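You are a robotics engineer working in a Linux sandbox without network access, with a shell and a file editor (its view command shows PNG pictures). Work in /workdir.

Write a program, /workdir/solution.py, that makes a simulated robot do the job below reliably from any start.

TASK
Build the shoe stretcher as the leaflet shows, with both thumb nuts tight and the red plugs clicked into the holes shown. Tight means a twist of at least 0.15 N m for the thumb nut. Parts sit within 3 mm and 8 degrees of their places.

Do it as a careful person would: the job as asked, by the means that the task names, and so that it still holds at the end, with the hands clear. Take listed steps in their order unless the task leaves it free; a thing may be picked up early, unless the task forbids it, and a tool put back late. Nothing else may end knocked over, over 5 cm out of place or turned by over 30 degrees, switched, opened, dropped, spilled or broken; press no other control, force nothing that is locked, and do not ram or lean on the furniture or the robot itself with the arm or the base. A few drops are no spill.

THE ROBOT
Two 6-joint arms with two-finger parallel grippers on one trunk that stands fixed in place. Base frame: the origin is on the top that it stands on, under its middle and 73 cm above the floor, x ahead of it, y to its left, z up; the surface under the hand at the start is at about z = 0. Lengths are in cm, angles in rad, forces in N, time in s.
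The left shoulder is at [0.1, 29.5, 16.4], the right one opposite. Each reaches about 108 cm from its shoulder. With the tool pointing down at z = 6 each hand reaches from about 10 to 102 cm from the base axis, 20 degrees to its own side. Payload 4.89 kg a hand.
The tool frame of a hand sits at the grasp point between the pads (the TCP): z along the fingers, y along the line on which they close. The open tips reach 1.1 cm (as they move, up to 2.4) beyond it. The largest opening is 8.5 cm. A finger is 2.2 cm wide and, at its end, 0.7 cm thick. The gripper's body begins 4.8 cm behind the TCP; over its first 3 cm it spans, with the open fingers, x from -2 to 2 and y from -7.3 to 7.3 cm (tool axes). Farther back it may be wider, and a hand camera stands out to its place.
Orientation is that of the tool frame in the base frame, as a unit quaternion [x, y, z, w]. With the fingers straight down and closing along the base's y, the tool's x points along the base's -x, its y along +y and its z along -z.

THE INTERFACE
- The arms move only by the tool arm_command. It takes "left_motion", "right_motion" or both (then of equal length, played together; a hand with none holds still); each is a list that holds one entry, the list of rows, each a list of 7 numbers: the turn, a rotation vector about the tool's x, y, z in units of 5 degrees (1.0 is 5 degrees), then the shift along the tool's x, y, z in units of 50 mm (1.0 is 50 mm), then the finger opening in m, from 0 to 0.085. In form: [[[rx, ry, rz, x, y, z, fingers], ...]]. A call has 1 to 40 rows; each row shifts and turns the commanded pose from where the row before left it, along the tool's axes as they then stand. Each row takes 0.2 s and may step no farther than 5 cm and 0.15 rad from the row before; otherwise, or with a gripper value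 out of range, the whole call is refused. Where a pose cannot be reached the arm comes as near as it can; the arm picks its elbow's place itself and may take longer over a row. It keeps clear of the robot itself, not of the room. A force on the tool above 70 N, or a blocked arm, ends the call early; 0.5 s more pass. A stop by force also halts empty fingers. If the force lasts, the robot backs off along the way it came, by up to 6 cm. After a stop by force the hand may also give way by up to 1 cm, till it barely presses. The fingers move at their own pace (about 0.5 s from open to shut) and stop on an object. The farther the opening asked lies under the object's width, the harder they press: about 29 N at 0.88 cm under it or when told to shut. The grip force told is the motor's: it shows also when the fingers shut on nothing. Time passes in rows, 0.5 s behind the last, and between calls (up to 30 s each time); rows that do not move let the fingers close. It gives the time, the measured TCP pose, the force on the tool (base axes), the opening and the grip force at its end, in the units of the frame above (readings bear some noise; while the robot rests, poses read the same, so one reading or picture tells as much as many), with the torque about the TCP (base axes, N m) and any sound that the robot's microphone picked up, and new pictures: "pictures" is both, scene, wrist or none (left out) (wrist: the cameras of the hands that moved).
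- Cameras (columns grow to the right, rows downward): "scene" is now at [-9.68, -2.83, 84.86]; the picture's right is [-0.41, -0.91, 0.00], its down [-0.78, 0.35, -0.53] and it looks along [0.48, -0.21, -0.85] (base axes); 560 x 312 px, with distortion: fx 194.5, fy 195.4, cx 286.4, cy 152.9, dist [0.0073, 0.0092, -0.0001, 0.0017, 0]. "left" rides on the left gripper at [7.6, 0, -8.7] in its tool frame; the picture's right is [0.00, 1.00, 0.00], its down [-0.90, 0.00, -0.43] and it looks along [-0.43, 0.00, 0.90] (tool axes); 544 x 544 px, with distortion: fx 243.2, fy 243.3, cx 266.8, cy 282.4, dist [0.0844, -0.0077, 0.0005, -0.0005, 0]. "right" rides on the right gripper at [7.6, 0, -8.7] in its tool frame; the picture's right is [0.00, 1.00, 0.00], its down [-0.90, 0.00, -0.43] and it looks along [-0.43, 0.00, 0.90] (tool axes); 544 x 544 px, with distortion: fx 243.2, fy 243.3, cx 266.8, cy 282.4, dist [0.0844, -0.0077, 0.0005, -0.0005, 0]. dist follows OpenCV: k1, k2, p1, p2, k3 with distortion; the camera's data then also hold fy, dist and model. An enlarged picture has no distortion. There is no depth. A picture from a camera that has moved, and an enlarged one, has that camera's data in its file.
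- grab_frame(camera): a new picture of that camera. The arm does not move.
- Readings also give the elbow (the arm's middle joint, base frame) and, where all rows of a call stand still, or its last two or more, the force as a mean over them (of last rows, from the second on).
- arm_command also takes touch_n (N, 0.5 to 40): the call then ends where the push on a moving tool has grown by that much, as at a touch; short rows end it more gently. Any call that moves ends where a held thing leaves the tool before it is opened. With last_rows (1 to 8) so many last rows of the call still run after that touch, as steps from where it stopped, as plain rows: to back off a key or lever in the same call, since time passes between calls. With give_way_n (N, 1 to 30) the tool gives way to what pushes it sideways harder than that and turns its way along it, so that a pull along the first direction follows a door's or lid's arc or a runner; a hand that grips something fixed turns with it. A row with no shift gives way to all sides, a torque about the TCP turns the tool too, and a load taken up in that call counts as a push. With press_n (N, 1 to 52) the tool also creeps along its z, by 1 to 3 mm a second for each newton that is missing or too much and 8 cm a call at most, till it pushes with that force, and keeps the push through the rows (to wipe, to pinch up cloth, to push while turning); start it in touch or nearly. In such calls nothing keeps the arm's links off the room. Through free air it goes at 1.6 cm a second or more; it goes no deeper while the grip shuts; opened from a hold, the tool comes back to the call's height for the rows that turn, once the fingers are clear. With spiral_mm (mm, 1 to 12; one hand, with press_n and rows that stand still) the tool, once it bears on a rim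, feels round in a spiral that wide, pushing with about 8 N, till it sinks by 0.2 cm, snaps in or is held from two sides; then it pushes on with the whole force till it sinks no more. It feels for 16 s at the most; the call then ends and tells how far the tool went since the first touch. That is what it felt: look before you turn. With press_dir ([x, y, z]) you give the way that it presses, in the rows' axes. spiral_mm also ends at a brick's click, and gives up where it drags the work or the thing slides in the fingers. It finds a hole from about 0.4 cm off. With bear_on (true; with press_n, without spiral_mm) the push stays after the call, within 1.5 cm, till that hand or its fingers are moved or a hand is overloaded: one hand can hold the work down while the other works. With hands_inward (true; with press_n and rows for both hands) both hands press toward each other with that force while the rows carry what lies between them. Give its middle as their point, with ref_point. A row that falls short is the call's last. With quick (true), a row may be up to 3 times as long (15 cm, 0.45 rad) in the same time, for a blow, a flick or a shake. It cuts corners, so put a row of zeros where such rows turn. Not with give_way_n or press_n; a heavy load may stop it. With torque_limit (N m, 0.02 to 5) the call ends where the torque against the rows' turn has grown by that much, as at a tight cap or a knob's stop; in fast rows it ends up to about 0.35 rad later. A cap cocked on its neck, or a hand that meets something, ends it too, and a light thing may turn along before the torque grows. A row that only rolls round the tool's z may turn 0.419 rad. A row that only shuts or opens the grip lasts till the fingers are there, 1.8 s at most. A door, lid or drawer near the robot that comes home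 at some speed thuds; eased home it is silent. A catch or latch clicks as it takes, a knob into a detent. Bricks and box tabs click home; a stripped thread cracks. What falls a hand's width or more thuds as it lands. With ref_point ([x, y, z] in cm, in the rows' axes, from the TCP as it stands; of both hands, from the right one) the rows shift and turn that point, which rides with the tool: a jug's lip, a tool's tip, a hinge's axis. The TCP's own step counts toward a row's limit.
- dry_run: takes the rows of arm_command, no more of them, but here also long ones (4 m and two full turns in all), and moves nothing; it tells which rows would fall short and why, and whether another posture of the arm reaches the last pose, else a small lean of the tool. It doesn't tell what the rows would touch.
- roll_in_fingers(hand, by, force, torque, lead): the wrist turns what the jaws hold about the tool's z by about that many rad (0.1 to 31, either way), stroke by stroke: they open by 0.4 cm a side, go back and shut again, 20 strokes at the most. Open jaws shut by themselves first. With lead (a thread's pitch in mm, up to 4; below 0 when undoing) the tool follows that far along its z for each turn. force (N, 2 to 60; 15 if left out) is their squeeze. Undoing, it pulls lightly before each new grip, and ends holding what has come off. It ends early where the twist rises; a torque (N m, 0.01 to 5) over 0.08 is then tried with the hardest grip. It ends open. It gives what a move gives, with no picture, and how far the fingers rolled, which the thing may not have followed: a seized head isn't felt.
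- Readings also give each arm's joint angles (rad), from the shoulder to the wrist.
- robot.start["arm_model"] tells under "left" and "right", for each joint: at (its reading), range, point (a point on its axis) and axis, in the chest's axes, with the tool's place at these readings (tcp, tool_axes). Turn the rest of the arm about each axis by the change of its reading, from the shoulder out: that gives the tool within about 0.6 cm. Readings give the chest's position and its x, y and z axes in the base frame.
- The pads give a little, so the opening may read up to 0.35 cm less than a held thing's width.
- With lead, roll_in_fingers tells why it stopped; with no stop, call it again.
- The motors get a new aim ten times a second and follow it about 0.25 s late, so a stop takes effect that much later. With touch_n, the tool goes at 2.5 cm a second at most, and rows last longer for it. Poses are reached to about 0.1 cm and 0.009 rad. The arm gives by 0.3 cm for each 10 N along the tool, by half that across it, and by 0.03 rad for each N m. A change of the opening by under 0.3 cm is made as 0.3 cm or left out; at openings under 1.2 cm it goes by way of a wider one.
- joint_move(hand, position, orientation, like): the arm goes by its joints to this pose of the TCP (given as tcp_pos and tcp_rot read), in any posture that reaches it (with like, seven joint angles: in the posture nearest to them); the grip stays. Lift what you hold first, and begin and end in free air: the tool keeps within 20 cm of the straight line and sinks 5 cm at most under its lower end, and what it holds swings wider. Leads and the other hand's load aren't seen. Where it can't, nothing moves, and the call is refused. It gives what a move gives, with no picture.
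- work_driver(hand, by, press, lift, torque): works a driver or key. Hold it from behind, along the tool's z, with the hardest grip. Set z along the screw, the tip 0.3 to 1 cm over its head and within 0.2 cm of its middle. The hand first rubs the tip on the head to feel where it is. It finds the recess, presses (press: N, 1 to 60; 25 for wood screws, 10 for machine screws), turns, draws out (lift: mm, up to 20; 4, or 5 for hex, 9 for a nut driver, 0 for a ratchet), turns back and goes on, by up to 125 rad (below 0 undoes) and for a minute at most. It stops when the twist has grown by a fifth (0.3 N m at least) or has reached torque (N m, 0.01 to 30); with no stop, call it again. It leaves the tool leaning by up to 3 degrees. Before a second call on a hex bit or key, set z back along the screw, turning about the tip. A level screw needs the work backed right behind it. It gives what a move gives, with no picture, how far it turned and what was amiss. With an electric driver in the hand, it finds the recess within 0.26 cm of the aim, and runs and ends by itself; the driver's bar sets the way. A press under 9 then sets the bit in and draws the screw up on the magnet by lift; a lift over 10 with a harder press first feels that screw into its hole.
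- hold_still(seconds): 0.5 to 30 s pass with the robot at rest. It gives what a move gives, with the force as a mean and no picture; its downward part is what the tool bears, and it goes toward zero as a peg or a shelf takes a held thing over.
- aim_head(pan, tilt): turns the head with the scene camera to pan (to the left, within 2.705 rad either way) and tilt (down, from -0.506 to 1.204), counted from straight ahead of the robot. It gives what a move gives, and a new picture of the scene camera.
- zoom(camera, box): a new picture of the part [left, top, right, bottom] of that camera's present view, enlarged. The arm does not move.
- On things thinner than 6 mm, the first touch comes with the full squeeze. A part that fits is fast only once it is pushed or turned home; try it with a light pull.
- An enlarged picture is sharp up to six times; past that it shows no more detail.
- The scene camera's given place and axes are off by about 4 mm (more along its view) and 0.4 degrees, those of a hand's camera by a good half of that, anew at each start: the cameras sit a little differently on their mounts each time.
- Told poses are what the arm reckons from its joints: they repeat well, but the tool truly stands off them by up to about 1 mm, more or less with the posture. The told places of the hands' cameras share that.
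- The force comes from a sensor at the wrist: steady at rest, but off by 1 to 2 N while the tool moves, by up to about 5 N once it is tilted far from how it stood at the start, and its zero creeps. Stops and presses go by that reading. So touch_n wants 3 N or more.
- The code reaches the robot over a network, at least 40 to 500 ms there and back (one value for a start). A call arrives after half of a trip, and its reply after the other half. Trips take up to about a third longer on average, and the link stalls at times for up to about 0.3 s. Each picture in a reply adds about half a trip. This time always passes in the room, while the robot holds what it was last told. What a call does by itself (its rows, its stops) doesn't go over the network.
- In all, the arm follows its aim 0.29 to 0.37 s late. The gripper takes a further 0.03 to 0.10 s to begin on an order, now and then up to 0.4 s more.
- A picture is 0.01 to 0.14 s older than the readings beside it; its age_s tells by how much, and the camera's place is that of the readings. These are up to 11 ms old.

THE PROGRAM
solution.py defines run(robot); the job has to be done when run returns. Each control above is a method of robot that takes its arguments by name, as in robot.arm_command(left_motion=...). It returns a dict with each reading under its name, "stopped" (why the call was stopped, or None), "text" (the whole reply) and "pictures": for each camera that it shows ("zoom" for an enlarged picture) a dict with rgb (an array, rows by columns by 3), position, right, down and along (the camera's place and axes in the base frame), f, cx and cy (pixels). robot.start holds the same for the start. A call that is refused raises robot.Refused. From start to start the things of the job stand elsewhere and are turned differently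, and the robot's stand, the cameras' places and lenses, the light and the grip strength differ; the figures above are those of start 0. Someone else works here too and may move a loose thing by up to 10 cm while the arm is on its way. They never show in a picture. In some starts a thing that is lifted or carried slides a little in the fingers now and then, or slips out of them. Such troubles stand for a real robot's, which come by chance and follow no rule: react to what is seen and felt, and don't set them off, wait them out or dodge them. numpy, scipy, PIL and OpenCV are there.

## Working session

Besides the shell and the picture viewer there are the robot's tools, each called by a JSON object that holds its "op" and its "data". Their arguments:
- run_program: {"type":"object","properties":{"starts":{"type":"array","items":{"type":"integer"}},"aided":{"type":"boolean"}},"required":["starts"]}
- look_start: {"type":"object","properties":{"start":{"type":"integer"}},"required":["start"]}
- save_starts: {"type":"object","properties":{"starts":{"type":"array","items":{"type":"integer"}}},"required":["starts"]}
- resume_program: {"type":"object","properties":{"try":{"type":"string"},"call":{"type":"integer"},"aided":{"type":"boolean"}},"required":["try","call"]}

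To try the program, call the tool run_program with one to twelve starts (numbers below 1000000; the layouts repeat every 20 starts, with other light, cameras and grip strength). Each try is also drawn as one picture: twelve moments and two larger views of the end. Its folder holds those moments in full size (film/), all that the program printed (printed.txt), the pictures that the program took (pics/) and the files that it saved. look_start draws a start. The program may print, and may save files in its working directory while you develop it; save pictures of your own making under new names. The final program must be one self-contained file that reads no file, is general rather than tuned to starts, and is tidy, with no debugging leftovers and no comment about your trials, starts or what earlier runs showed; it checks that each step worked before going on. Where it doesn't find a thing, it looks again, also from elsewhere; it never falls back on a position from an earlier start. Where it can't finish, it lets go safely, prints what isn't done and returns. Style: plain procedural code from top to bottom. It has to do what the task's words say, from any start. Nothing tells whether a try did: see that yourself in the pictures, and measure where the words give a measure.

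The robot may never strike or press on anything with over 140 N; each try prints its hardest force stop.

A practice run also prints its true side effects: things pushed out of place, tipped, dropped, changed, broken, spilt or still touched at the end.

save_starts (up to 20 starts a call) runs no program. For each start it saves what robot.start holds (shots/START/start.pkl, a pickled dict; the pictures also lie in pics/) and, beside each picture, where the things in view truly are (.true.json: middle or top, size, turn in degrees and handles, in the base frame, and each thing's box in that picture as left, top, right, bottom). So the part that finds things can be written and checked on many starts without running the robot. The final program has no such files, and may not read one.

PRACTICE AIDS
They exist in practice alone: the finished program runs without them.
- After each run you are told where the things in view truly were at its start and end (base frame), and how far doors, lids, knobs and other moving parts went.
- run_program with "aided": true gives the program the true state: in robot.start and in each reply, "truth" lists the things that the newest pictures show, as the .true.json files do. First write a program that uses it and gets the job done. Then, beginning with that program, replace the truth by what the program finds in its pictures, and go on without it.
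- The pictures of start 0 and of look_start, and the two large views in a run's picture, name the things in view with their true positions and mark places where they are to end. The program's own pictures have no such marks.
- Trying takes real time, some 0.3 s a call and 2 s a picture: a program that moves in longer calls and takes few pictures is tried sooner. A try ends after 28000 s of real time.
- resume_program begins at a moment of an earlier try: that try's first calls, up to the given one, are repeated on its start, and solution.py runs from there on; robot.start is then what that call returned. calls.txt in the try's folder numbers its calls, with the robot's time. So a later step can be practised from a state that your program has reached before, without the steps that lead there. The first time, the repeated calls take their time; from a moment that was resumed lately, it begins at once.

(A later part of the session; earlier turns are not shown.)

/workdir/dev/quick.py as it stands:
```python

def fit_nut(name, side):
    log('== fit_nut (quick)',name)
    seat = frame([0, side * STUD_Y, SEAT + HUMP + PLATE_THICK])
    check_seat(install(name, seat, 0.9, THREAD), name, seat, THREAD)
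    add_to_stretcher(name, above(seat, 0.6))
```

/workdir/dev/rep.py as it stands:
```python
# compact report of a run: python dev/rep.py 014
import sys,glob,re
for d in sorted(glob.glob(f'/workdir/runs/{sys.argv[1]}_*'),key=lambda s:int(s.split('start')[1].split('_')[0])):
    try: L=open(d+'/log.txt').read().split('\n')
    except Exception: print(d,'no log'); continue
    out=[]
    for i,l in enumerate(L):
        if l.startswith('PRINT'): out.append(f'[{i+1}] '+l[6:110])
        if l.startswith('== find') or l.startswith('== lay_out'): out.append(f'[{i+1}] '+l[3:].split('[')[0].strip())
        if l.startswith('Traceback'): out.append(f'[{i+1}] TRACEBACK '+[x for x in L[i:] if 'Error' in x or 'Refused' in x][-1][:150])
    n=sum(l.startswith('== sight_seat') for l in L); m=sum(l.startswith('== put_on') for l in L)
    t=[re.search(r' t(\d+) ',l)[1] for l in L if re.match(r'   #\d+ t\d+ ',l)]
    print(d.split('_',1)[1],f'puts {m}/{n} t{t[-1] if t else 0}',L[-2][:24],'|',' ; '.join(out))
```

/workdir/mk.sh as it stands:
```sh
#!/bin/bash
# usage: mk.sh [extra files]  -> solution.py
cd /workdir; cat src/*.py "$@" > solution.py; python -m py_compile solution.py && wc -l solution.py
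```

```bash
cd /workdir && cat dev/mj.py; python dev/mj.py 020_start508 3 540 44 45 47 50 51 83; sed -n 80,183p src/40_fitting.py
```

```text
import sys,cv2,numpy as np,pickle,os
run=sys.argv[1]; n=int(sys.argv[2]); size=int(sys.argv[3]); ims=[]
for a in sys.argv[4:]:
    r=run
    if ':' in a: r,a=a.split(':')
    if a[0]=='v': im=cv2.imdecode(pickle.load(open(f'runs/{r}/v{int(a[1:]):03d}.pkl','rb'))['png'],1)
    else: im=cv2.imread(f'runs/{r}/f{int(a):03d}.jpg')
    for k in range(im.shape[1]//im.shape[0]): ims.append(cv2.resize(im[:,k*544:k*544+544],(size,size),interpolation=cv2.INTER_AREA))
ims+=[ims[0]*0]*(-len(ims)%n)
cv2.imwrite('tmp/a.png',np.vstack([np.hstack(ims[i:i+n]) for i in range(0,len(ims),n)]))

def visible_edges(view, model, pose, blockers):
    eye = apply(inv(pose), camera(view)[:3, 3])
    first, second = ((eye - model.point) * model.n1).sum(1), ((eye - model.point) * model.n2).sum(1)
    chosen = np.flatnonzero((first * second < 0) | (model.sharp & (first > 0) & (second > 0)))
    chosen = chosen[~hidden(model.point[chosen], eye, model)]
    return chosen[in_sight(view, apply(pose, model.point[chosen]), blockers)]


def scan_edges(view, model, pose, chosen, reach, pivot):
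    """The picture's contrast along a line across each chosen edge, and how the edge moves with the pose."""
    eye = camera(view)
    points = apply(pose, model.point[chosen])
    pixels = project(view, points)
    pixel = (points - eye[:3, 3]) @ eye[:3, 2] / view.f
    along = project(view, points + 0.01 * model.tangent[chosen] @ pose[:3, :3].T) - pixels
    weight = model.weight[chosen] * norm(along, axis=1) * pixel / 0.01
    along = unit(along)
    across = along[:, ::-1] * [1, -1]
    span = int(np.clip(reach / np.median(pixel), 3, 60))
    steps = np.arange(-span - 1, span + 2)
    profile = sum(sample(view.soft, (pixels + along * k)[:, None] + across[:, None] * steps[:, None])
                  for k in (-1.5, 0, 1.5)) / 3
    direction = across @ eye[:3, :2].T - (across * (pixels - view.centre)).sum(1, keepdims=True) / view.f * eye[:3, 2]
    direction = direction @ pivot[:3, :3]
    return Record(contrast=norm(profile[:, 2:] - profile[:, :-2], axis=2), span=span, pixel=pixel, weight=weight,
                  slopes=np.hstack([direction, np.cross(apply(inv(pivot), points), direction)]))


def best_guess(scans, limits):
    """Of many small changes of the pose, the one that puts the edges on most contrast."""
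    changes = np.vstack([np.zeros(6), np.random.default_rng(0).normal(size=(1500, 6)) * limits / 2])
    score = 0
    for scan in scans:
        contrast = cv2.GaussianBlur(scan.contrast.clip(max=1.2), (0, 1), max(0.5, 0.04 / np.median(scan.pixel)))
        steps = (changes @ scan.slopes.T / scan.pixel).round().astype(int).clip(-scan.span, scan.span)
        score += contrast[np.arange(len(contrast)), steps + scan.span] @ scan.weight
    return changes[score.argmax()]


def nearest_edges(scan):
    """How far each edge lies from the likeliest peak of contrast, and how far that peak is to be trusted."""
    before, here, after = scan.contrast[:, :-2], scan.contrast[:, 1:-1], scan.contrast[:, 2:]
    steps, peaks = np.arange(1 - scan.span, scan.span), (here >= before) & (here >= after)
    best = np.arange(len(here)), (np.sqrt(here) * peaks * np.exp(-(steps / scan.span) ** 2)).argmax(1)
    before, here, after = before[best], here[best], after[best]
    between = np.clip((before - after) / np.minimum(2 * (before + after) - 4 * here, -1e-6), -0.5, 0.5)
    return (steps[best[1]] + between) * scan.pixel, np.clip(here - 0.3, 0, 1) * peaks[best]


def least_change(scans, reach, firmness, pull):
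    """The change of the pose that lays the edges on their peaks, and the share of them that it brings there."""
    offset, trust = np.hstack([nearest_edges(scan) for scan in scans])
    slopes, weight, pixel = map(np.concatenate, zip(*((scan.slopes, scan.weight, scan.pixel) for scan in scans)))
    change = np.zeros(6)
    for _ in range(5):
        vote = weight * trust / (0.06 * (1 + ((offset - slopes @ change) / (0.35 * reach + 0.2 * pixel)) ** 2)) ** 2
        change = np.linalg.solve(slopes.T @ (slopes * vote[:, None]) + np.diag(firmness),
                                 slopes.T @ (vote * offset) + firmness * pull)
    match = np.exp(-((offset - slopes @ change) / (0.05 + 0.5 * pixel)) ** 2)
    return change, (weight * trust * match).sum() / max(weight.sum(), 10)


def fit(model, expected, views, spread, blockers=(), reach=0.6, pivot=None):
    """Moves a pose, by about reach at most, until the model's edges lie on those of the pictures.

    spread tells how far it is likely to be from the expected pose, along and about the pivot's axes.
    Returns the pose and the share of its visible edges that were found in place.
    """
    pivot = flat(apply(expected, model.middle), yaw_of(expected)) if pivot is None else pivot
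    pose, spread, corners = expected, np.array(spread, float), apply(inv(pivot) @ expected, model.corners)
    levers = np.r_[1, 1, 1, [norm(np.delete(corners, axis, 1), axis=1).max() / 0.7 for axis in range(3)]]
    stages = [(True, radius) for radius in (reach, reach / 2.5) if radius > 0.2]
    for coarse, radius in stages + [(False, min(reach, radius)) for radius in (0.25, 0.15, 0.1)]:
        chosen = [(view, visible_edges(view, model, pose, blockers)) for view in views]
        scans = [scan_edges(view, model, pose, edges, radius * (1.3 if coarse else 1), pivot)
                 for view, edges in chosen if len(edges) > 5]
        if not scans:
            return pose, 0.0
        if coarse:
            change = best_guess(scans, np.minimum(2 * spread, radius / levers))
        else:
            change, share = least_change(scans, radius, spread ** -2, six(inv(pivot) @ expected @ inv(pose) @ pivot))
        pose = pivot @ nudge(change) @ inv(pivot) @ pose
    return pose, share


def calibrate(hand, sightings):
    """Finds how the camera really sits on the hand from (view, pose) sightings of one thing at rest."""
    start = sightings[0][1]

    def misfit(unknowns):
        error, true = nudge(unknowns[:6]), start @ nudge(unknowns[6:])
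        terms = [unknowns[:6] / [0.3, 0.3, 0.3, 0.004, 0.004, 0.004], [(true[2, 3] - BOARD_TOP) / 0.08]]
        for view, pose in sightings:
            pose = view.told @ error @ inv(camera(view)) @ pose
            off = apply(pose, [0, 0, 3]) - apply(true, [0, 0, 3])
            sight = unit(pose[:3, 3] - view.told[:3, 3])
            terms += [(off - 0.5 * sight * (off @ sight)) / 0.04, six(inv(true) @ pose)[3:] / 0.005]
        return np.concatenate(terms)

    result = least_squares(misfit, np.zeros(12), loss="soft_l1", f_scale=2)
    job.camera_error[hand] = nudge(result.x[:6])
    return start @ nudge(result.x[6:]), np.abs(result.fun).max()
```

View /workdir/tmp/a.png

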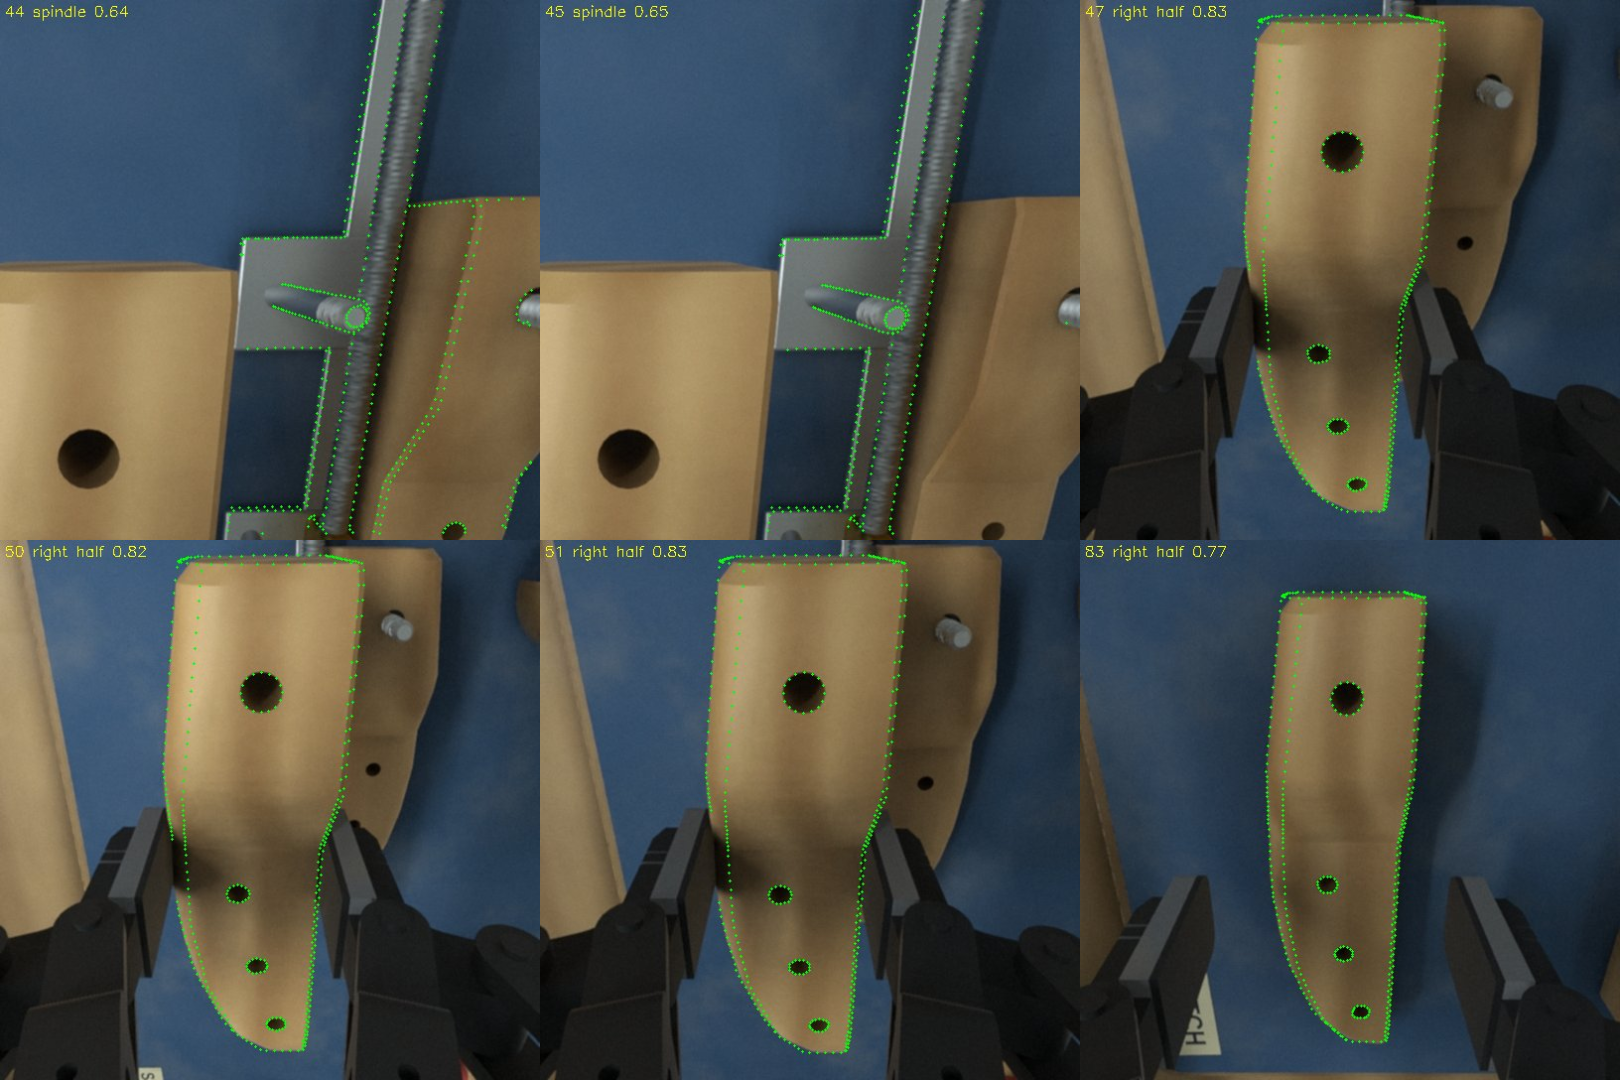

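```bash
cd /workdir && cp -r src tmp/src_020 && ./mk.sh dev/debug.py dev/quick.py dev/drop.py
```

```text
1950 solution.py
```

{"op": "run_program", "data": {"starts": [600,601,602,603,604,605,606,607,608,609,610,611], "aided": true}}

```text
start 600: the program ran to its end; ended at 856 s after 505 calls; force stops 0; side effects: none; picture: runs/021_start600/film.png
truly, at the start (base frame, cm): stretcher spindle middle [26.6, -12.7, 4.0], turned -176.0 degrees; left wooden toe half middle [29.8, 15.9, 3.1], turned -86.0 degrees; right wooden toe half middle [20.2, -22.7, 3.1], turned 169.0 degrees; brass hinge plate middle [42.5, -3.0, 1.9], turned -90.0 degrees; wooden heel block middle [45.3, -14.3, 3.1], turned 77.0 degrees; thumb nut middle [35.0, 0.1, 1.7], turned -29.0 degrees; thumb nut middle [37.4, 18.6, 1.7], turned 167.0 degrees; red bunion plug middle [40.5, -34.4, 3.0], turned -90.0 degrees; red bunion plug middle [40.5, -39.0, 3.0], turned -90.0 degrees; red bunion plug middle [40.5, -43.6, 3.0], turned -90.0 degrees; drilled plug block middle [40.5, -39.0, 1.9], turned -90.0 degrees; stretcher leaflet middle [60.9, -19.4, 13.3], turned -91.0 degrees; blue work board middle [34.5, -13.0, 0.9], turned -90.0 degrees
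truly, at the end (base frame, cm): stretcher spindle middle [27.1, -5.6, 4.0], turned -56.0 degrees; left wooden toe half middle [34.9, -12.8, 3.5], turned -55.0 degrees; right wooden toe half middle [30.9, -15.5, 3.5], turned -56.0 degrees; brass hinge plate middle [29.6, -9.4, 5.8], turned -55.0 degrees; wooden heel block middle [24.3, -1.6, 3.5], turned -56.0 degrees; thumb nut middle [27.8, -10.5, 7.2], turned -18.0 degrees; thumb nut middle [31.3, -8.2, 7.2], turned 166.0 degrees; red bunion plug middle [37.1, -17.5, 4.2], turned -54.0 degrees; red bunion plug middle [35.0, -12.7, 4.2], turned -122.0 degrees; red bunion plug middle [32.6, -17.5, 4.2], turned -39.0 degrees
lay_spindle: the spindle is not in the fingers
fit_nut: the nut 2 is not in the fingers
The stretcher is built.

start 601: the program ran to its end; ended at 702 s after 471 calls; force stops 0; side effects: none; picture: runs/021_start601/film.png
truly, at the start (base frame, cm): stretcher spindle middle [21.6, 5.7, 4.0], turned -116.0 degrees; left wooden toe half middle [27.8, 33.0, 3.1], turned -85.0 degrees; right wooden toe half middle [25.7, -16.8, 3.1], turned -7.0 degrees; brass hinge plate middle [40.7, 14.3, 1.9], turned -89.0 degrees; wooden heel block middle [41.7, 4.8, 3.1], turned 104.0 degrees; thumb nut middle [37.8, 21.0, 1.7], turned -22.0 degrees; thumb nut middle [42.9, 32.8, 1.7], turned 161.0 degrees; red bunion plug middle [39.0, -17.2, 3.0], turned -89.0 degrees; red bunion plug middle [39.1, -21.8, 3.0], turned -89.0 degrees; red bunion plug middle [39.1, -26.4, 3.0], turned -89.0 degrees; stretcher leaflet middle [61.1, 1.9, 13.3], turned -89.0 degrees; drilled plug block middle [39.1, -21.8, 1.9], turned -89.0 degrees; blue work board middle [32.8, 4.2, 0.9],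 turned -89.0 degrees
truly, at the end (base frame, cm): stretcher spindle middle [29.6, 6.0, 4.0], turned -91.0 degrees; left wooden toe half middle [31.9, -4.3, 3.5], turned -90.0 degrees; right wooden toe half middle [26.9, -4.3, 3.5], turned -92.0 degrees; brass hinge plate middle [29.5, 1.4, 5.8], turned -90.0 degrees; wooden heel block middle [29.6, 10.8, 3.5], turned -91.0 degrees; thumb nut middle [27.4, 1.5, 7.2], turned -19.0 degrees; thumb nut middle [31.6, 1.4, 7.2], turned 129.0 degrees; red bunion plug middle [30.9, -9.4, 4.2], turned -110.0 degrees; red bunion plug middle [32.1, -4.3, 4.2], turned -16.0 degrees; red bunion plug middle [27.2, -6.9, 4.2], turned -61.0 degrees
fit_nut: the nut 2 is not in the fingers
fit_plug: the plug 1 is not in the fingers
The stretcher is built.

start 602: the program ran to its end; ended at 617 s after 469 calls; force stops 0; side effects: none; picture: runs/021_start602/film.png
truly, at the start (base frame, cm): stretcher spindle middle [18.3, -11.7, 4.0], turned 135.0 degrees; left wooden toe half middle [24.8, 15.9, 3.1], turned -86.0 degrees; right wooden toe half middle [22.2, -35.1, 3.1], turned -141.0 degrees; brass hinge plate middle [37.5, -3.0, 1.9], turned -90.0 degrees; wooden heel block middle [35.3, -20.1, 3.1], turned -5.0 degrees; thumb nut middle [34.2, 2.1, 1.7], turned -69.0 degrees; thumb nut middle [15.0, 14.4, 1.7], turned -25.0 degrees; red bunion plug middle [35.5, -34.4, 3.0], turned -90.0 degrees; red bunion plug middle [35.5, -39.0, 3.0], turned -90.0 degrees; red bunion plug middle [35.5, -43.6, 3.0], turned -90.0 degrees; stretcher leaflet middle [55.8, -14.7, 13.3], turned -90.0 degrees; blue work board middle [29.5, -13.0, 0.9], turned -90.0 degrees
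truly, at the end (base frame, cm): stretcher spindle middle [25.7, -8.0, 4.0], turned -95.0 degrees; left wooden toe half middle [27.3, -18.4, 3.5], turned -95.0 degrees; right wooden toe half middle [22.4, -18.0, 3.5], turned -95.0 degrees; brass hinge plate middle [29.9, -18.8, 3.2], turned 86.0 degrees; wooden heel block middle [35.3, -20.1, 3.1], turned -5.0 degrees; thumb nut middle [34.2, 2.1, 1.7], turned -69.0 degrees; thumb nut middle [15.0, 14.4, 1.7], turned -25.0 degrees; red bunion plug middle [35.5, -34.4, 3.0], turned -90.0 degrees; red bunion plug middle [35.5, -39.0, 3.0], turned -90.0 degrees; red bunion plug middle [35.5, -43.6, 3.0], turned -90.0 degrees
lay_spindle: the spindle is not in the fingers
fit_half: the right half is not in the fingers
fit_plate: the plate is not in the fingers
fit_plate: the plate is not in the fingers
fit_plate: the plate is not in the fingers
fit_plate: the plate is not in the fingers
fit_plate: the plate is not in the fingers
GAVE UP fit_plate
Stopped, as end. Not fitted: plate, nut 1, nut 2, heel, plug 1, plug 2, plug 3.

start 603: the program ran to its end; ended at 1954 s after 958 calls; force stops 0; side effects: none; picture: runs/021_start603/film.png
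truly, at the start (base frame, cm): stretcher spindle middle [20.4, -2.4, 4.0], turned 138.0 degrees; left wooden toe half middle [29.8, 25.9, 3.1], turned -86.0 degrees; right wooden toe half middle [27.0, -20.1, 3.1], turned 171.0 degrees; brass hinge plate middle [42.5, 7.0, 1.9], turned -90.0 degrees; wooden heel block middle [45.3, -0.4, 3.1], turned -12.0 degrees; thumb nut middle [32.4, 13.0, 1.7], turned -70.0 degrees; thumb nut middle [37.2, 19.7, 1.7], turned -157.0 degrees; red bunion plug middle [40.5, -24.4, 3.0], turned -90.0 degrees; red bunion plug middle [40.5, -29.0, 3.0], turned -90.0 degrees; red bunion plug middle [40.5, -33.6, 3.0], turned -90.0 degrees; stretcher leaflet middle [61.1, 6.7, 13.3], turned -90.0 degrees; drilled plug block middle [40.5, -29.0, 1.9], turned -90.0 degrees; blue work board middle [34.5, -3.0, 0.9], turned -90.0 degrees
truly, at the end (base frame, cm): stretcher spindle middle [26.2, 3.4, 4.0], turned -75.0 degrees; left wooden toe half middle [31.2, -5.9, 3.5], turned -75.0 degrees; right wooden toe half middle [26.6, -7.3, 3.5], turned -75.0 degrees; brass hinge plate middle [27.4, -1.0, 5.8], turned -76.0 degrees; wooden heel block middle [25.0, 8.1, 3.5], turned -76.0 degrees; thumb nut middle [25.3, -1.5, 7.2], turned -58.0 degrees; thumb nut middle [29.4, -0.4, 7.2], turned -170.0 degrees; red bunion plug middle [27.6, -9.7, 4.2], turned -162.0 degrees; red bunion plug middle [31.6, -11.0, 4.2], turned -16.0 degrees; red bunion plug middle [31.4, -5.8, 4.2], turned 18.0 degrees
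lay_spindle: the spindle is not in the fingers
lay_spindle: the spindle is not in the fingers
fit_half: the left half is not in the fingers
fit_half: the right half is not in the fingers
fit_plate: the plate is not in the fingers
fit_heel: the heel is not in the fingers
fit_plug: the plug 2 is not in the fingers
fit_plug: the right arm falls short
fit_plug: the plug 3 is not in the fingers
The stretcher is built.

start 604: the program ran to its end; ended at 1703 s after 816 calls; force stops 0; side effects: none; picture: runs/021_start604/film.png
truly, at the start (base frame, cm): stretcher spindle middle [29.0, -5.5, 4.0], turned -90.0 degrees; left wooden toe half middle [29.8, 20.9, 3.1], turned -86.0 degrees; right wooden toe half middle [31.2, -45.7, 3.1], turned -66.0 degrees; brass hinge plate middle [42.5, 2.0, 1.9], turned -90.0 degrees; wooden heel block middle [43.4, -14.6, 3.1], turned -63.0 degrees; thumb nut middle [35.1, -5.2, 1.7], turned -165.0 degrees; thumb nut middle [36.2, 26.4, 1.7], turned -54.0 degrees; red bunion plug middle [40.5, -29.4, 3.0], turned -90.0 degrees; red bunion plug middle [40.5, -34.0, 3.0], turned -90.0 degrees; red bunion plug middle [40.5, -38.6, 3.0], turned -90.0 degrees; stretcher leaflet middle [60.5, -8.0, 13.3], turned -90.0 degrees; drilled plug block middle [40.5, -34.0, 1.9], turned -90.0 degrees; blue work board middle [34.5, -8.0, 0.9], turned -90.0 degrees
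truly, at the end (base frame, cm): stretcher spindle middle [29.0, -5.6, 4.0], turned -90.0 degrees; left wooden toe half middle [31.4, -15.8, 3.5], turned -89.0 degrees; right wooden toe half middle [26.4, -15.8, 3.5], turned -91.0 degrees; brass hinge plate middle [28.9, -10.1, 5.8], turned -89.0 degrees; wooden heel block middle [29.0, -0.7, 3.5], turned -91.0 degrees; thumb nut middle [26.8, -10.1, 7.2], turned -173.0 degrees; thumb nut middle [31.0, -10.1, 7.2], turned -116.0 degrees; red bunion plug middle [30.6, -21.0, 4.2], turned -59.0 degrees; red bunion plug middle [31.6, -15.8, 4.2], turned 42.0 degrees; red bunion plug middle [26.8, -18.4, 4.2], turned -29.0 degrees
fit_half: the left half is not in the fingers
fit_half: the left half is not in the fingers
fit_half: the right half is not in the fingers
fit_plug: the plug 1 is not in the fingers
The stretcher is built.

start 605: the program ran to its end; ended at 1398 s after 822 calls; force stops 0; side effects: none; picture: runs/021_start605/film.png
truly, at the start (base frame, cm): stretcher spindle middle [26.7, -5.1, 4.0], turned -93.0 degrees; left wooden toe half middle [28.9, 21.2, 3.1], turned -89.0 degrees; right wooden toe half middle [26.1, -28.5, 3.1], turned -81.0 degrees; brass hinge plate middle [40.6, 1.7, 1.9], turned -93.0 degrees; wooden heel block middle [41.6, -16.7, 3.1], turned -63.0 degrees; thumb nut middle [36.6, -6.0, 1.7], turned 90.0 degrees; thumb nut middle [34.0, 24.1, 1.7], turned 85.0 degrees; red bunion plug middle [37.0, -29.5, 3.0], turned -93.0 degrees; red bunion plug middle [36.8, -34.1, 3.0], turned -93.0 degrees; red bunion plug middle [36.5, -38.7, 3.0], turned -93.0 degrees; drilled plug block middle [36.8, -34.1, 1.9], turned -93.0 degrees; stretcher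 leaflet middle [61.4, -6.9, 13.3], turned -91.0 degrees; blue work board middle [32.1, -7.9, 0.9], turned -93.0 degrees
truly, at the end (base frame, cm): stretcher spindle middle [25.3, -1.1, 4.0], turned -93.0 degrees; left wooden toe half middle [27.2, -11.5, 3.5], turned -92.0 degrees; right wooden toe half middle [22.2, -11.2, 3.5], turned -94.0 degrees; brass hinge plate middle [25.0, -5.6, 5.8], turned -92.0 degrees; wooden heel block middle [25.5, 3.8, 3.5], turned -94.0 degrees; thumb nut middle [22.9, -5.5, 7.2], turned 96.0 degrees; thumb nut middle [27.1, -5.7, 7.2], turned 18.0 degrees; red bunion plug middle [22.4, -13.8, 4.2], turned 70.0 degrees; red bunion plug middle [26.1, -16.6, 4.2], turned -68.0 degrees; red bunion plug middle [27.4, -11.5, 4.2], turned 0.0 degrees
lay_spindle: the spindle is not in the fingers
fit_half: the right half has moved
fit_nut: the nut 1 is not in the fingers
fit_nut: the nut 1 is not in the fingers
fit_heel: the heel is not in the fingers
fit_plug: the plug 2 is not in the fingers
The stretcher is built.

start 606: the program ran to its end; ended at 1147 s after 668 calls; force stops 0; side effects: none; picture: runs/021_start606/film.png
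truly, at the start (base frame, cm): stretcher spindle middle [23.6, 4.9, 4.0], turned -89.0 degrees; left wooden toe half middle [24.2, 31.3, 3.1], turned -85.0 degrees; right wooden toe half middle [20.9, -19.8, 3.1], turned 78.0 degrees; brass hinge plate middle [37.0, 12.6, 1.9], turned -89.0 degrees; wooden heel block middle [39.8, 4.6, 3.1], turned -73.0 degrees; thumb nut middle [33.8, 7.0, 1.7], turned 128.0 degrees; thumb nut middle [31.9, 26.3, 1.7], turned -4.0 degrees; stretcher leaflet middle [55.5, 2.0, 13.3], turned -90.0 degrees; drilled plug block middle [35.3, -23.5, 1.9], turned -89.0 degrees
truly, at the end (base frame, cm): stretcher spindle middle [26.5, 4.3, 4.0], turned -80.0 degrees; left wooden toe half middle [30.7, -5.4, 3.5], turned -79.0 degrees; right wooden toe half middle [25.8, -6.2, 3.5], turned -80.0 degrees; brass hinge plate middle [27.2, -0.2, 5.8], turned 100.0 degrees; wooden heel block middle [25.7, 9.1, 3.5], turned -80.0 degrees; thumb nut middle [25.2, -0.5, 7.2], turned 138.0 degrees; thumb nut middle [29.3, 0.2, 7.2], turned 2.0 degrees; red bunion plug middle [30.7, -10.6, 4.2], turned -68.0 degrees; red bunion plug middle [26.6, -8.7, 4.2], turned -51.0 degrees; red bunion plug middle [30.8, -5.4, 4.2], turned 10.0 degrees
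fit_half: the right half is not in the fingers
fit_plate: the plate is not in the fingers
fit_nut: the nut 1 is not in the fingers
fit_heel: the heel is not in the fingers
fit_plug: the plug 3 is not in the fingers
The stretcher is built.

start 607: the program ran to its end; ended at 1107 s after 562 calls; force stops 0; side effects: none; picture: runs/021_start607/film.png
truly, at the start (base frame, cm): stretcher spindle middle [27.5, -8.7, 4.0], turned -109.0 degrees; left wooden toe half middle [29.8, 20.9, 3.1], turned -86.0 degrees; right wooden toe half middle [28.8, -38.8, 3.1], turned -145.0 degrees; brass hinge plate middle [42.5, 2.0, 1.9], turned -90.0 degrees; wooden heel block middle [41.6, -5.8, 3.1], turned 151.0 degrees; thumb nut middle [38.6, 9.2, 1.7], turned -136.0 degrees; thumb nut middle [45.8, 16.5, 1.7], turned 17.0 degrees; red bunion plug middle [40.5, -29.4, 3.0], turned -90.0 degrees; red bunion plug middle [40.5, -34.0, 3.0], turned -90.0 degrees; red bunion plug middle [40.5, -38.6, 3.0], turned -90.0 degrees; stretcher leaflet middle [61.0, -3.9, 13.3], turned -91.0 degrees; drilled plug block middle [40.5, -34.0, 1.9], turned -90.0 degrees; blue work board middle [34.5, -8.0, 0.9], turned -90.0 degrees
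truly, at the end (base frame, cm): stretcher spindle middle [30.0, -3.0, 4.0], turned -88.0 degrees; left wooden toe half middle [32.8, -13.2, 3.5], turned -87.0 degrees; right wooden toe half middle [27.9, -13.4, 3.5], turned -88.0 degrees; brass hinge plate middle [30.2, -7.6, 5.8], turned -88.0 degrees; wooden heel block middle [29.9, 1.9, 3.5], turned -89.0 degrees; thumb nut middle [28.1, -7.6, 7.2], turned -143.0 degrees; thumb nut middle [32.3, -7.5, 7.2], turned 54.0 degrees; red bunion plug middle [28.4, -16.0, 4.2], turned -73.0 degrees; red bunion plug middle [32.1, -18.4, 4.2], turned -58.0 degrees; red bunion plug middle [33.0, -13.2, 4.2], turned 32.0 degrees
fit_nut: the nut 1 is not in the fingers
fit_plug: the plug 2 is not in the fingers
The stretcher is built.

start 608: the program ran to its end; ended at 1019 s after 612 calls; force stops 0; side effects: none; picture: runs/021_start608/film.png
truly, at the start (base frame, cm): stretcher spindle middle [29.0, -0.5, 4.0], turned -90.0 degrees; left wooden toe half middle [29.8, 25.9, 3.1], turned -86.0 degrees; right wooden toe half middle [24.4, -26.8, 3.1], turned -105.0 degrees; brass hinge plate middle [42.5, 7.0, 1.9], turned -90.0 degrees; wooden heel block middle [41.0, -1.8, 3.1], turned -18.0 degrees; thumb nut middle [37.2, 16.6, 1.7], turned -124.0 degrees; thumb nut middle [45.3, 30.0, 1.7], turned 101.0 degrees; red bunion plug middle [40.5, -24.4, 3.0], turned -90.0 degrees; red bunion plug middle [40.5, -29.0, 3.0], turned -90.0 degrees; red bunion plug middle [40.5, -33.6, 3.0], turned -90.0 degrees; drilled plug block middle [40.5, -29.0, 1.9], turned -90.0 degrees; stretcher leaflet middle [61.6, -5.2, 13.3], turned -89.0 degrees; blue work board middle [34.5, -3.0, 0.9], turned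 -90.0 degrees
truly, at the end (base frame, cm): stretcher spindle middle [30.6, 1.9, 4.0], turned -91.0 degrees; left wooden toe half middle [32.8, -8.4, 3.5], turned -91.0 degrees; right wooden toe half middle [27.9, -8.3, 3.5], turned -92.0 degrees; brass hinge plate middle [30.5, -2.6, 5.8], turned -91.0 degrees; wooden heel block middle [30.7, 6.8, 3.5], turned -92.0 degrees; thumb nut middle [28.4, -2.5, 7.2], turned -173.0 degrees; thumb nut middle [32.6, -2.6, 7.2], turned 85.0 degrees; red bunion plug middle [33.0, -8.4, 4.2], turned -2.0 degrees; red bunion plug middle [31.8, -13.5, 4.2], turned -61.0 degrees; red bunion plug middle [28.1, -10.9, 4.2], turned -63.0 degrees
fit_half: the right half is not in the fingers
fit_half: the right half does not go down onto its front pin
fit_nut: the nut 2 is not in the fingers
The stretcher is built.

start 609: the program ran to its end; ended at 909 s after 578 calls; force stops 0; side effects: none; picture: runs/021_start609/film.png
truly, at the start (base frame, cm): stretcher spindle middle [20.0, 0.7, 4.0], turned 144.0 degrees; left wooden toe half middle [29.0, 26.4, 3.1], turned -87.0 degrees; right wooden toe half middle [17.4, -15.9, 3.1], turned -177.0 degrees; brass hinge plate middle [41.2, 7.2, 1.9], turned -91.0 degrees; wooden heel block middle [41.7, -2.7, 3.1], turned -151.0 degrees; thumb nut middle [39.4, 17.3, 1.7], turned -91.0 degrees; thumb nut middle [45.0, 23.4, 1.7], turned 119.0 degrees; stretcher leaflet middle [60.5, -3.0, 13.3], turned -90.0 degrees; blue work board middle [32.9, -2.6, 0.9], turned -91.0 degrees; drilled plug block middle [38.2, -28.7, 1.9], turned -91.0 degrees
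truly, at the end (base frame, cm): stretcher spindle middle [30.6, 1.0, 4.0], turned -84.0 degrees; left wooden toe half middle [34.1, -8.9, 3.5], turned -84.0 degrees; right wooden toe half middle [29.2, -9.4, 3.5], turned -84.0 degrees; brass hinge plate middle [31.0, -3.5, 5.8], turned -84.0 degrees; wooden heel block middle [30.1, 5.9, 3.5], turned -85.0 degrees; thumb nut middle [28.9, -3.6, 7.2], turned -91.0 degrees; thumb nut middle [33.1, -3.2, 7.2], turned 60.0 degrees; red bunion plug middle [29.8, -11.9, 4.2], turned -58.0 degrees; red bunion plug middle [33.7, -14.1, 4.2], turned -38.0 degrees; red bunion plug middle [34.2, -8.9, 4.2], turned 3.0 degrees
fit_half: the left half is not in the fingers
fit_nut: the nut 1 is not in the fingers
fit_nut: the nut 1 is not in the fingers
fit_heel: the heel is not in the fingers
fit_plug: the plug 3 is not in the fingers
The stretcher is built.

start 610: the program ran to its end; ended at 1837 s after 1242 calls; force stops 0; side effects: none; picture: runs/021_start610/film.png
truly, at the start (base frame, cm): stretcher spindle middle [26.6, -0.6, 4.0], turned 25.0 degrees; left wooden toe half middle [29.8, 35.9, 3.1], turned -86.0 degrees; right wooden toe half middle [29.3, -23.7, 3.1], turned -114.0 degrees; brass hinge plate middle [42.5, 17.0, 1.9], turned -90.0 degrees; wooden heel block middle [45.5, -1.0, 3.1], turned -123.0 degrees; thumb nut middle [30.8, 14.8, 1.7], turned 123.0 degrees; thumb nut middle [22.8, 23.9, 1.7], turned -34.0 degrees; stretcher leaflet middle [61.7, 5.2, 13.3], turned -90.0 degrees; blue work board middle [34.5, 7.0, 0.9], turned -90.0 degrees; drilled plug block middle [40.5, -19.0, 1.9], turned -90.0 degrees
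truly, at the end (base frame, cm): stretcher spindle middle [25.9, 3.1, 4.0], turned -82.0 degrees; left wooden toe half middle [29.7, -6.8, 3.5], turned -81.0 degrees; right wooden toe half middle [24.8, -7.4, 3.5], turned -83.0 degrees; brass hinge plate middle [26.4, -1.4, 5.8], turned -82.0 degrees; wooden heel block middle [25.2, 8.0, 3.5], turned -82.0 degrees; thumb nut middle [28.5, -1.1, 7.2], turned 105.0 degrees; thumb nut middle [24.4, -1.6, 7.2], turned -18.0 degrees; red bunion plug middle [29.6, -11.9, 4.2], turned -80.0 degrees; red bunion plug middle [38.3, 16.7, 1.9], turned 179.0 degrees; red bunion plug middle [29.9, -6.7, 4.2], turned 52.0 degrees
fit_half: the right half is not in the fingers
fit_half: the right half is not in the fingers
fit_plate: the plate is not in the fingers
fit_plate: the plate is not in the fingers
fit_nut: the nut 2 is not in the fingers
fit_nut: the nut 2 is not in the fingers
fit_nut: the nut 2 is not in the fingers
fit_plug: the plug 1 is not in the fingers
fit_plug: the plug 2 is not in the fingers
fit_plug: the plug 2 sits badly in the fingers
fit_plug: the fingers met something at the plug 2
fit_plug: the fingers met something at the plug 2
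fit_plug: the fingers met something at the plug 2
GAVE UP fit_plug plug 2 -1 1
The stretcher is built.

start 611: the program ran to its end; ended at 3568 s after 2184 calls; force stops 0; side effects: none; picture: runs/021_start611/film.png
truly, at the start (base frame, cm): stretcher spindle middle [28.6, 1.5, 4.0], turned -90.0 degrees; left wooden toe half middle [29.2, 27.9, 3.1], turned -86.0 degrees; right wooden toe half middle [26.8, -28.6, 3.1], turned -60.0 degrees; brass hinge plate middle [42.0, 9.1, 1.9], turned -90.0 degrees; wooden heel block middle [39.9, -2.3, 3.1], turned -33.0 degrees; thumb nut middle [35.5, 12.6, 1.7], turned -3.0 degrees; thumb nut middle [19.4, 28.2, 1.7], turned -118.0 degrees; red bunion plug middle [40.3, -22.3, 3.0], turned -90.0 degrees; red bunion plug middle [40.3, -26.9, 3.0], turned -90.0 degrees; red bunion plug middle [40.3, -31.5, 3.0], turned -90.0 degrees; stretcher leaflet middle [60.5, -3.0, 13.3], turned -90.0 degrees; drilled plug block middle [40.3, -26.9, 1.9], turned -90.0 degrees; blue work board middle [34.1, -1.0, 0.9], turned -90.0 degrees
truly, at the end (base frame, cm): stretcher spindle middle [24.4, -7.7, 4.0], turned -66.0 degrees; left wooden toe half middle [30.8, -16.1, 3.5], turned -66.0 degrees; right wooden toe half middle [26.5, -18.0, 3.5], turned -66.0 degrees; brass hinge plate middle [26.3, -11.8, 5.8], turned -66.0 degrees; wooden heel block middle [22.5, -3.2, 3.5], turned -66.0 degrees; thumb nut middle [28.2, -10.9, 7.2], turned -29.0 degrees; thumb nut middle [24.4, -12.6, 7.2], turned -29.0 degrees; red bunion plug middle [27.8, -20.2, 4.2], turned -66.0 degrees; red bunion plug middle [32.1, -21.1, 4.2], turned -67.0 degrees; red bunion plug middle [31.0, -16.0, 4.2], turned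 -170.0 degrees
fit_nut: the nut 1 has moved
fit_nut: the nut 2 is not in the fingers
fit_nut: the stretcher is not where it was
fit_nut: the stretcher is not where it was
fit_nut: neither hand can take the nut 2
fit_heel: the heel is not in the fingers
fit_plug: the plug 1 is not in the fingers
The stretcher is built.
```

```bash
cd /workdir; python dev/rep.py 021 | cut -c1-1100
```

```text
start600 puts 10/10 t856 END [1628s] 505 calls 92 | [129] FORCED DROP spindle ; [132] lay_spindle: the spindle is not in the fingers ; [136] find spindle ; [330] FORCED MISS nut 1 ; [347] find spindle ; [385] FORCED DROP nut 2 ; [387] fit_nut: the nut 2 is not in the fingers ; [390] find nut 2 ; [507] FORCED MISS plug 1 ; [621] The stretcher is built.
start601 puts 9/9 t702 END [1125s] 471 calls 84 | [296] FORCED MISS nut 1 ; [327] fit_nut: the nut 2 is not in the fingers ; [330] find nut 2 ; [435] fit_plug: the plug 1 is not in the fingers ; [438] find plug 1 ; [517] FORCED MISS plug 2 ; [580] The stretcher is built.
start602 puts 5/5 t617 END [856s] 469 calls 169 | [132] lay_spindle: the spindle is not in the fingers ; [136] find spindle ; [217] fit_half: the right half is not in the fingers ; [220] find right half ; [301] FORCED DROP plate ; [303] fit_plate: the plate is not in the fingers ; [307] find plate ; [333] lay_out plate False ; [381] fit_plate: the plate is not in the fingers ; [385] find plate ; [411] lay_out plate False ; [460] fit_plate: the plate is not in the fingers ; [465] find plate ; [492] fit_plate: the plate is not in the fingers ; [496] find plate ; [530] fit_plate: the plate is not in the fingers ; [532] GAVE UP fit_plate ; [533] Stopped, as end. Not fitted: plate, nut 1, nut 2, heel, plug 1, plug 2, plug 3.
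start603 puts 15/16 t1954 END [2566s] 958 calls 24 | [127] lay_spindle: the spindle is not in the fingers ; [132] find spindle ; [162] FORCED DROP spindle ; [164] lay_spindle: the spindle is not in the fingers ; [168] find spindle ; [235] FORCED DROP left half ; [237] fit_half: the left half is not in the fingers ; [240] find left half ; [316] fit_half: the right half is not in the fingers ; [319] find right half ; [427] FORCED DROP plate ; [429] fit_plate: the plate is not in the fingers ; [432] find plate ; [575] FORCED DROP heel ; [577] fit_heel: the heel is not in the fingers ; [580] find heel ; [607] lay_out heel False ; [658] find heel ; [681] lay_out heel True ; [736] find heel ; [759] lay_out heel True ; [797] find heel ; [873] FORCED MISS plug 1 ; [913] FORCED DROP plug 2 ; [915] fit_plug: the plug 2 is not in the fingers ; [918] find plug 2 ; [964] fit_plug: the right arm falls short ; [976] find plug 2 ; [1054] FORCED DROP plug 3 ; [1056] fit_plug: the plug 3 is not in the fingers ; [1059] find plug 3 ; [1124] The stretcher is built.
start604 puts 11/11 t1703 END [2325s] 816 calls 21 | [132] FORCED DROP left half ; [134] fit_half: the left half is not in the fingers ; [137] find left half ; [164] lay_out left half False ; [214] find left half ; [238] lay_out left half True ; [287] find left half ; [313] fit_half: the left half is not in the fingers ; [316] find left half ; [411] FORCED DROP right half ; [413] fit_half: the right half is not in the fingers ; [416] find right half ; [444] lay_out right half False ; [504] find right half ; [527] lay_out right half True ; [594] find right half ; [616] lay_out right half True ; [663] find right half ; [878] fit_plug: the plug 1 is not in the fingers ; [881] find plug 1 ; [962] FORCED MISS plug 2 ; [1008] FORCED MISS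 plug 3 ; [1025] The stretcher is built.
start605 puts 13/13 t1398 END [1968s] 822 calls 22 | [137] FORCED DROP spindle ; [139] lay_spindle: the spindle is not in the fingers ; [143] find spindle ; [216] fit_half: the right half has moved ; [220] find right half ; [354] fit_nut: the nut 1 is not in the fingers ; [357] find nut 1 ; [392] FORCED DROP nut 1 ; [395] fit_nut: the nut 1 is not in the fingers ; [398] find nut 1 ; [430] lay_out nut 1 False ; [480] find nut 1 ; [504] lay_out nut 1 True ; [542] find nut 1 ; [652] FORCED DROP heel ; [654] fit_heel: the heel is not in the fingers ; [657] find heel ; [779] FORCED DROP plug 2 ; [781] fit_plug: the plug 2 is not in the fingers ; [785] find plug 2 ; [812] lay_out plug 2 False ; [879] find plug 2 ; [993] The stretcher is built.
start606 puts 14/14 t1146 END [1602s] 668 calls 15 | [209] FORCED DROP right half ; [211] fit_half: the right half is not in the fingers ; [214] find right half ; [299] FORCED DROP plate ; [301] fit_plate: the plate is not in the fingers ; [305] find plate ; [332] lay_out plate False ; [367] find plate ; [437] FORCED DROP nut 1 ; [439] fit_nut: the nut 1 is not in the fingers ; [442] find nut 1 ; [560] FORCED DROP heel ; [562] fit_heel: the heel is not in the fingers ; [565] find heel ; [683] FORCED MISS plug 2 ; [724] FORCED DROP plug 3 ; [726] fit_plug: the plug 3 is not in the fingers ; [729] find plug 3 ; [782] The stretcher is built.
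start607 puts 11/11 t1107 END [1496s] 562 calls 13 | [291] FORCED DROP nut 1 ; [294] fit_nut: the nut 1 is not in the fingers ; [297] find nut 1 ; [447] FORCED MISS plug 1 ; [480] FORCED DROP plug 2 ; [482] fit_plug: the plug 2 is not in the fingers ; [485] find plug 2 ; [512] lay_out plug 2 False ; [571] find plug 2 ; [660] FORCED MISS plug 3 ; [679] The stretcher is built.
start608 puts 12/16 t1018 END [1719s] 612 calls 10 | [220] FORCED DROP right half ; [222] fit_half: the right half is not in the fingers ; [225] find right half ; [340] fit_half: the right half does not go down onto its front pin ; [343] find right half ; [467] FORCED MISS nut 1 ; [505] FORCED DROP nut 2 ; [507] fit_nut: the nut 2 is not in the fingers ; [510] find nut 2 ; [589] FORCED MISS heel ; [632] FORCED MISS plug 1 ; [678] FORCED MISS plug 2 ; [724] FORCED MISS plug 3 ; [741] The stretcher is built.
start609 puts 12/12 t909 END [1371s] 578 calls 11 | [156] fit_half: the left half is not in the fingers ; [160] find left half ; [315] fit_nut: the nut 1 is not in the fingers ; [318] find nut 1 ; [356] FORCED DROP nut 1 ; [358] fit_nut: the nut 1 is not in the fingers ; [361] find nut 1 ; [447] FORCED MISS nut 2 ; [480] FORCED DROP heel ; [482] fit_heel: the heel is not in the fingers ; [485] find heel ; [564] FORCED MISS plug 1 ; [640] FORCED DROP plug 3 ; [642] fit_plug: the plug 3 is not in the fingers ; [645] find plug 3 ; [700] The stretcher is built.
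start610 puts 15/15 t1837 END [2411s] 1242 calls 4 | [208] FORCED DROP right half ; [210] fit_half: the right half is not in the fingers ; [213] find right half ; [247] fit_half: the right half is not in the fingers ; [250] find right half ; [330] FORCED DROP plate ; [333] fit_plate: the plate is not in the fingers ; [336] find plate ; [373] fit_plate: the plate is not in the fingers ; [376] find plate ; [485] FORCED DROP nut 2 ; [487] fit_nut: the nut 2 is not in the fingers ; [490] find nut 2 ; [790] lay_out nut 2 False ; [840] find nut 2 ; [866] lay_out nut 2 True ; [893] fit_nut: the nut 2 is not in the fingers ; [896] find nut 2 ; [926] lay_out nut 2 False ; [971] fit_nut: the nut 2 is not in the fingers ; [974] find nut 2 ; [1081] FORCED DROP plug 1 ; [1083] fit_plug: the plug 1 is not in the fingers ; [1086] find plug 1 ; [1161] FORCED DROP plug 2 ; [1163] fit_plug: the plug 2 is not in the fingers ; [1166] find plug 2 ; [1192] lay_out plug 2 False ; [1251] fit_plug: the plug 2 sits badly in the fingers ; [1262] find plug 2 ; [1291] fit_plug: the fingers met something at the p
start611 puts 14/14 t3568 END [4146s] 2184 calls 1 | [246] fit_nut: the nut 1 has moved ; [250] find nut 1 ; [293] FORCED MISS nut 1 ; [311] find spindle ; [367] FORCED DROP nut 2 ; [369] fit_nut: the nut 2 is not in the fingers ; [372] find nut 2 ; [520] fit_nut: the stretcher is not where it was ; [530] find nut 2 ; [591] fit_nut: the stretcher is not where it was ; [601] find nut 2 ; [1093] lay_out nut 2 False ; [1508] fit_nut: neither hand can take the nut 2 ; [1511] find nut 2 ; [1851] lay_out nut 2 False ; [1902] find nut 2 ; [1927] lay_out nut 2 True ; [1966] find nut 2 ; [2030] FORCED DROP heel ; [2032] fit_heel: the heel is not in the fingers ; [2035] find heel ; [2106] FORCED DROP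 plug 1 ; [2108] fit_plug: the plug 1 is not in the fingers ; [2111] find plug 1 ; [2248] The stretcher is built.
```

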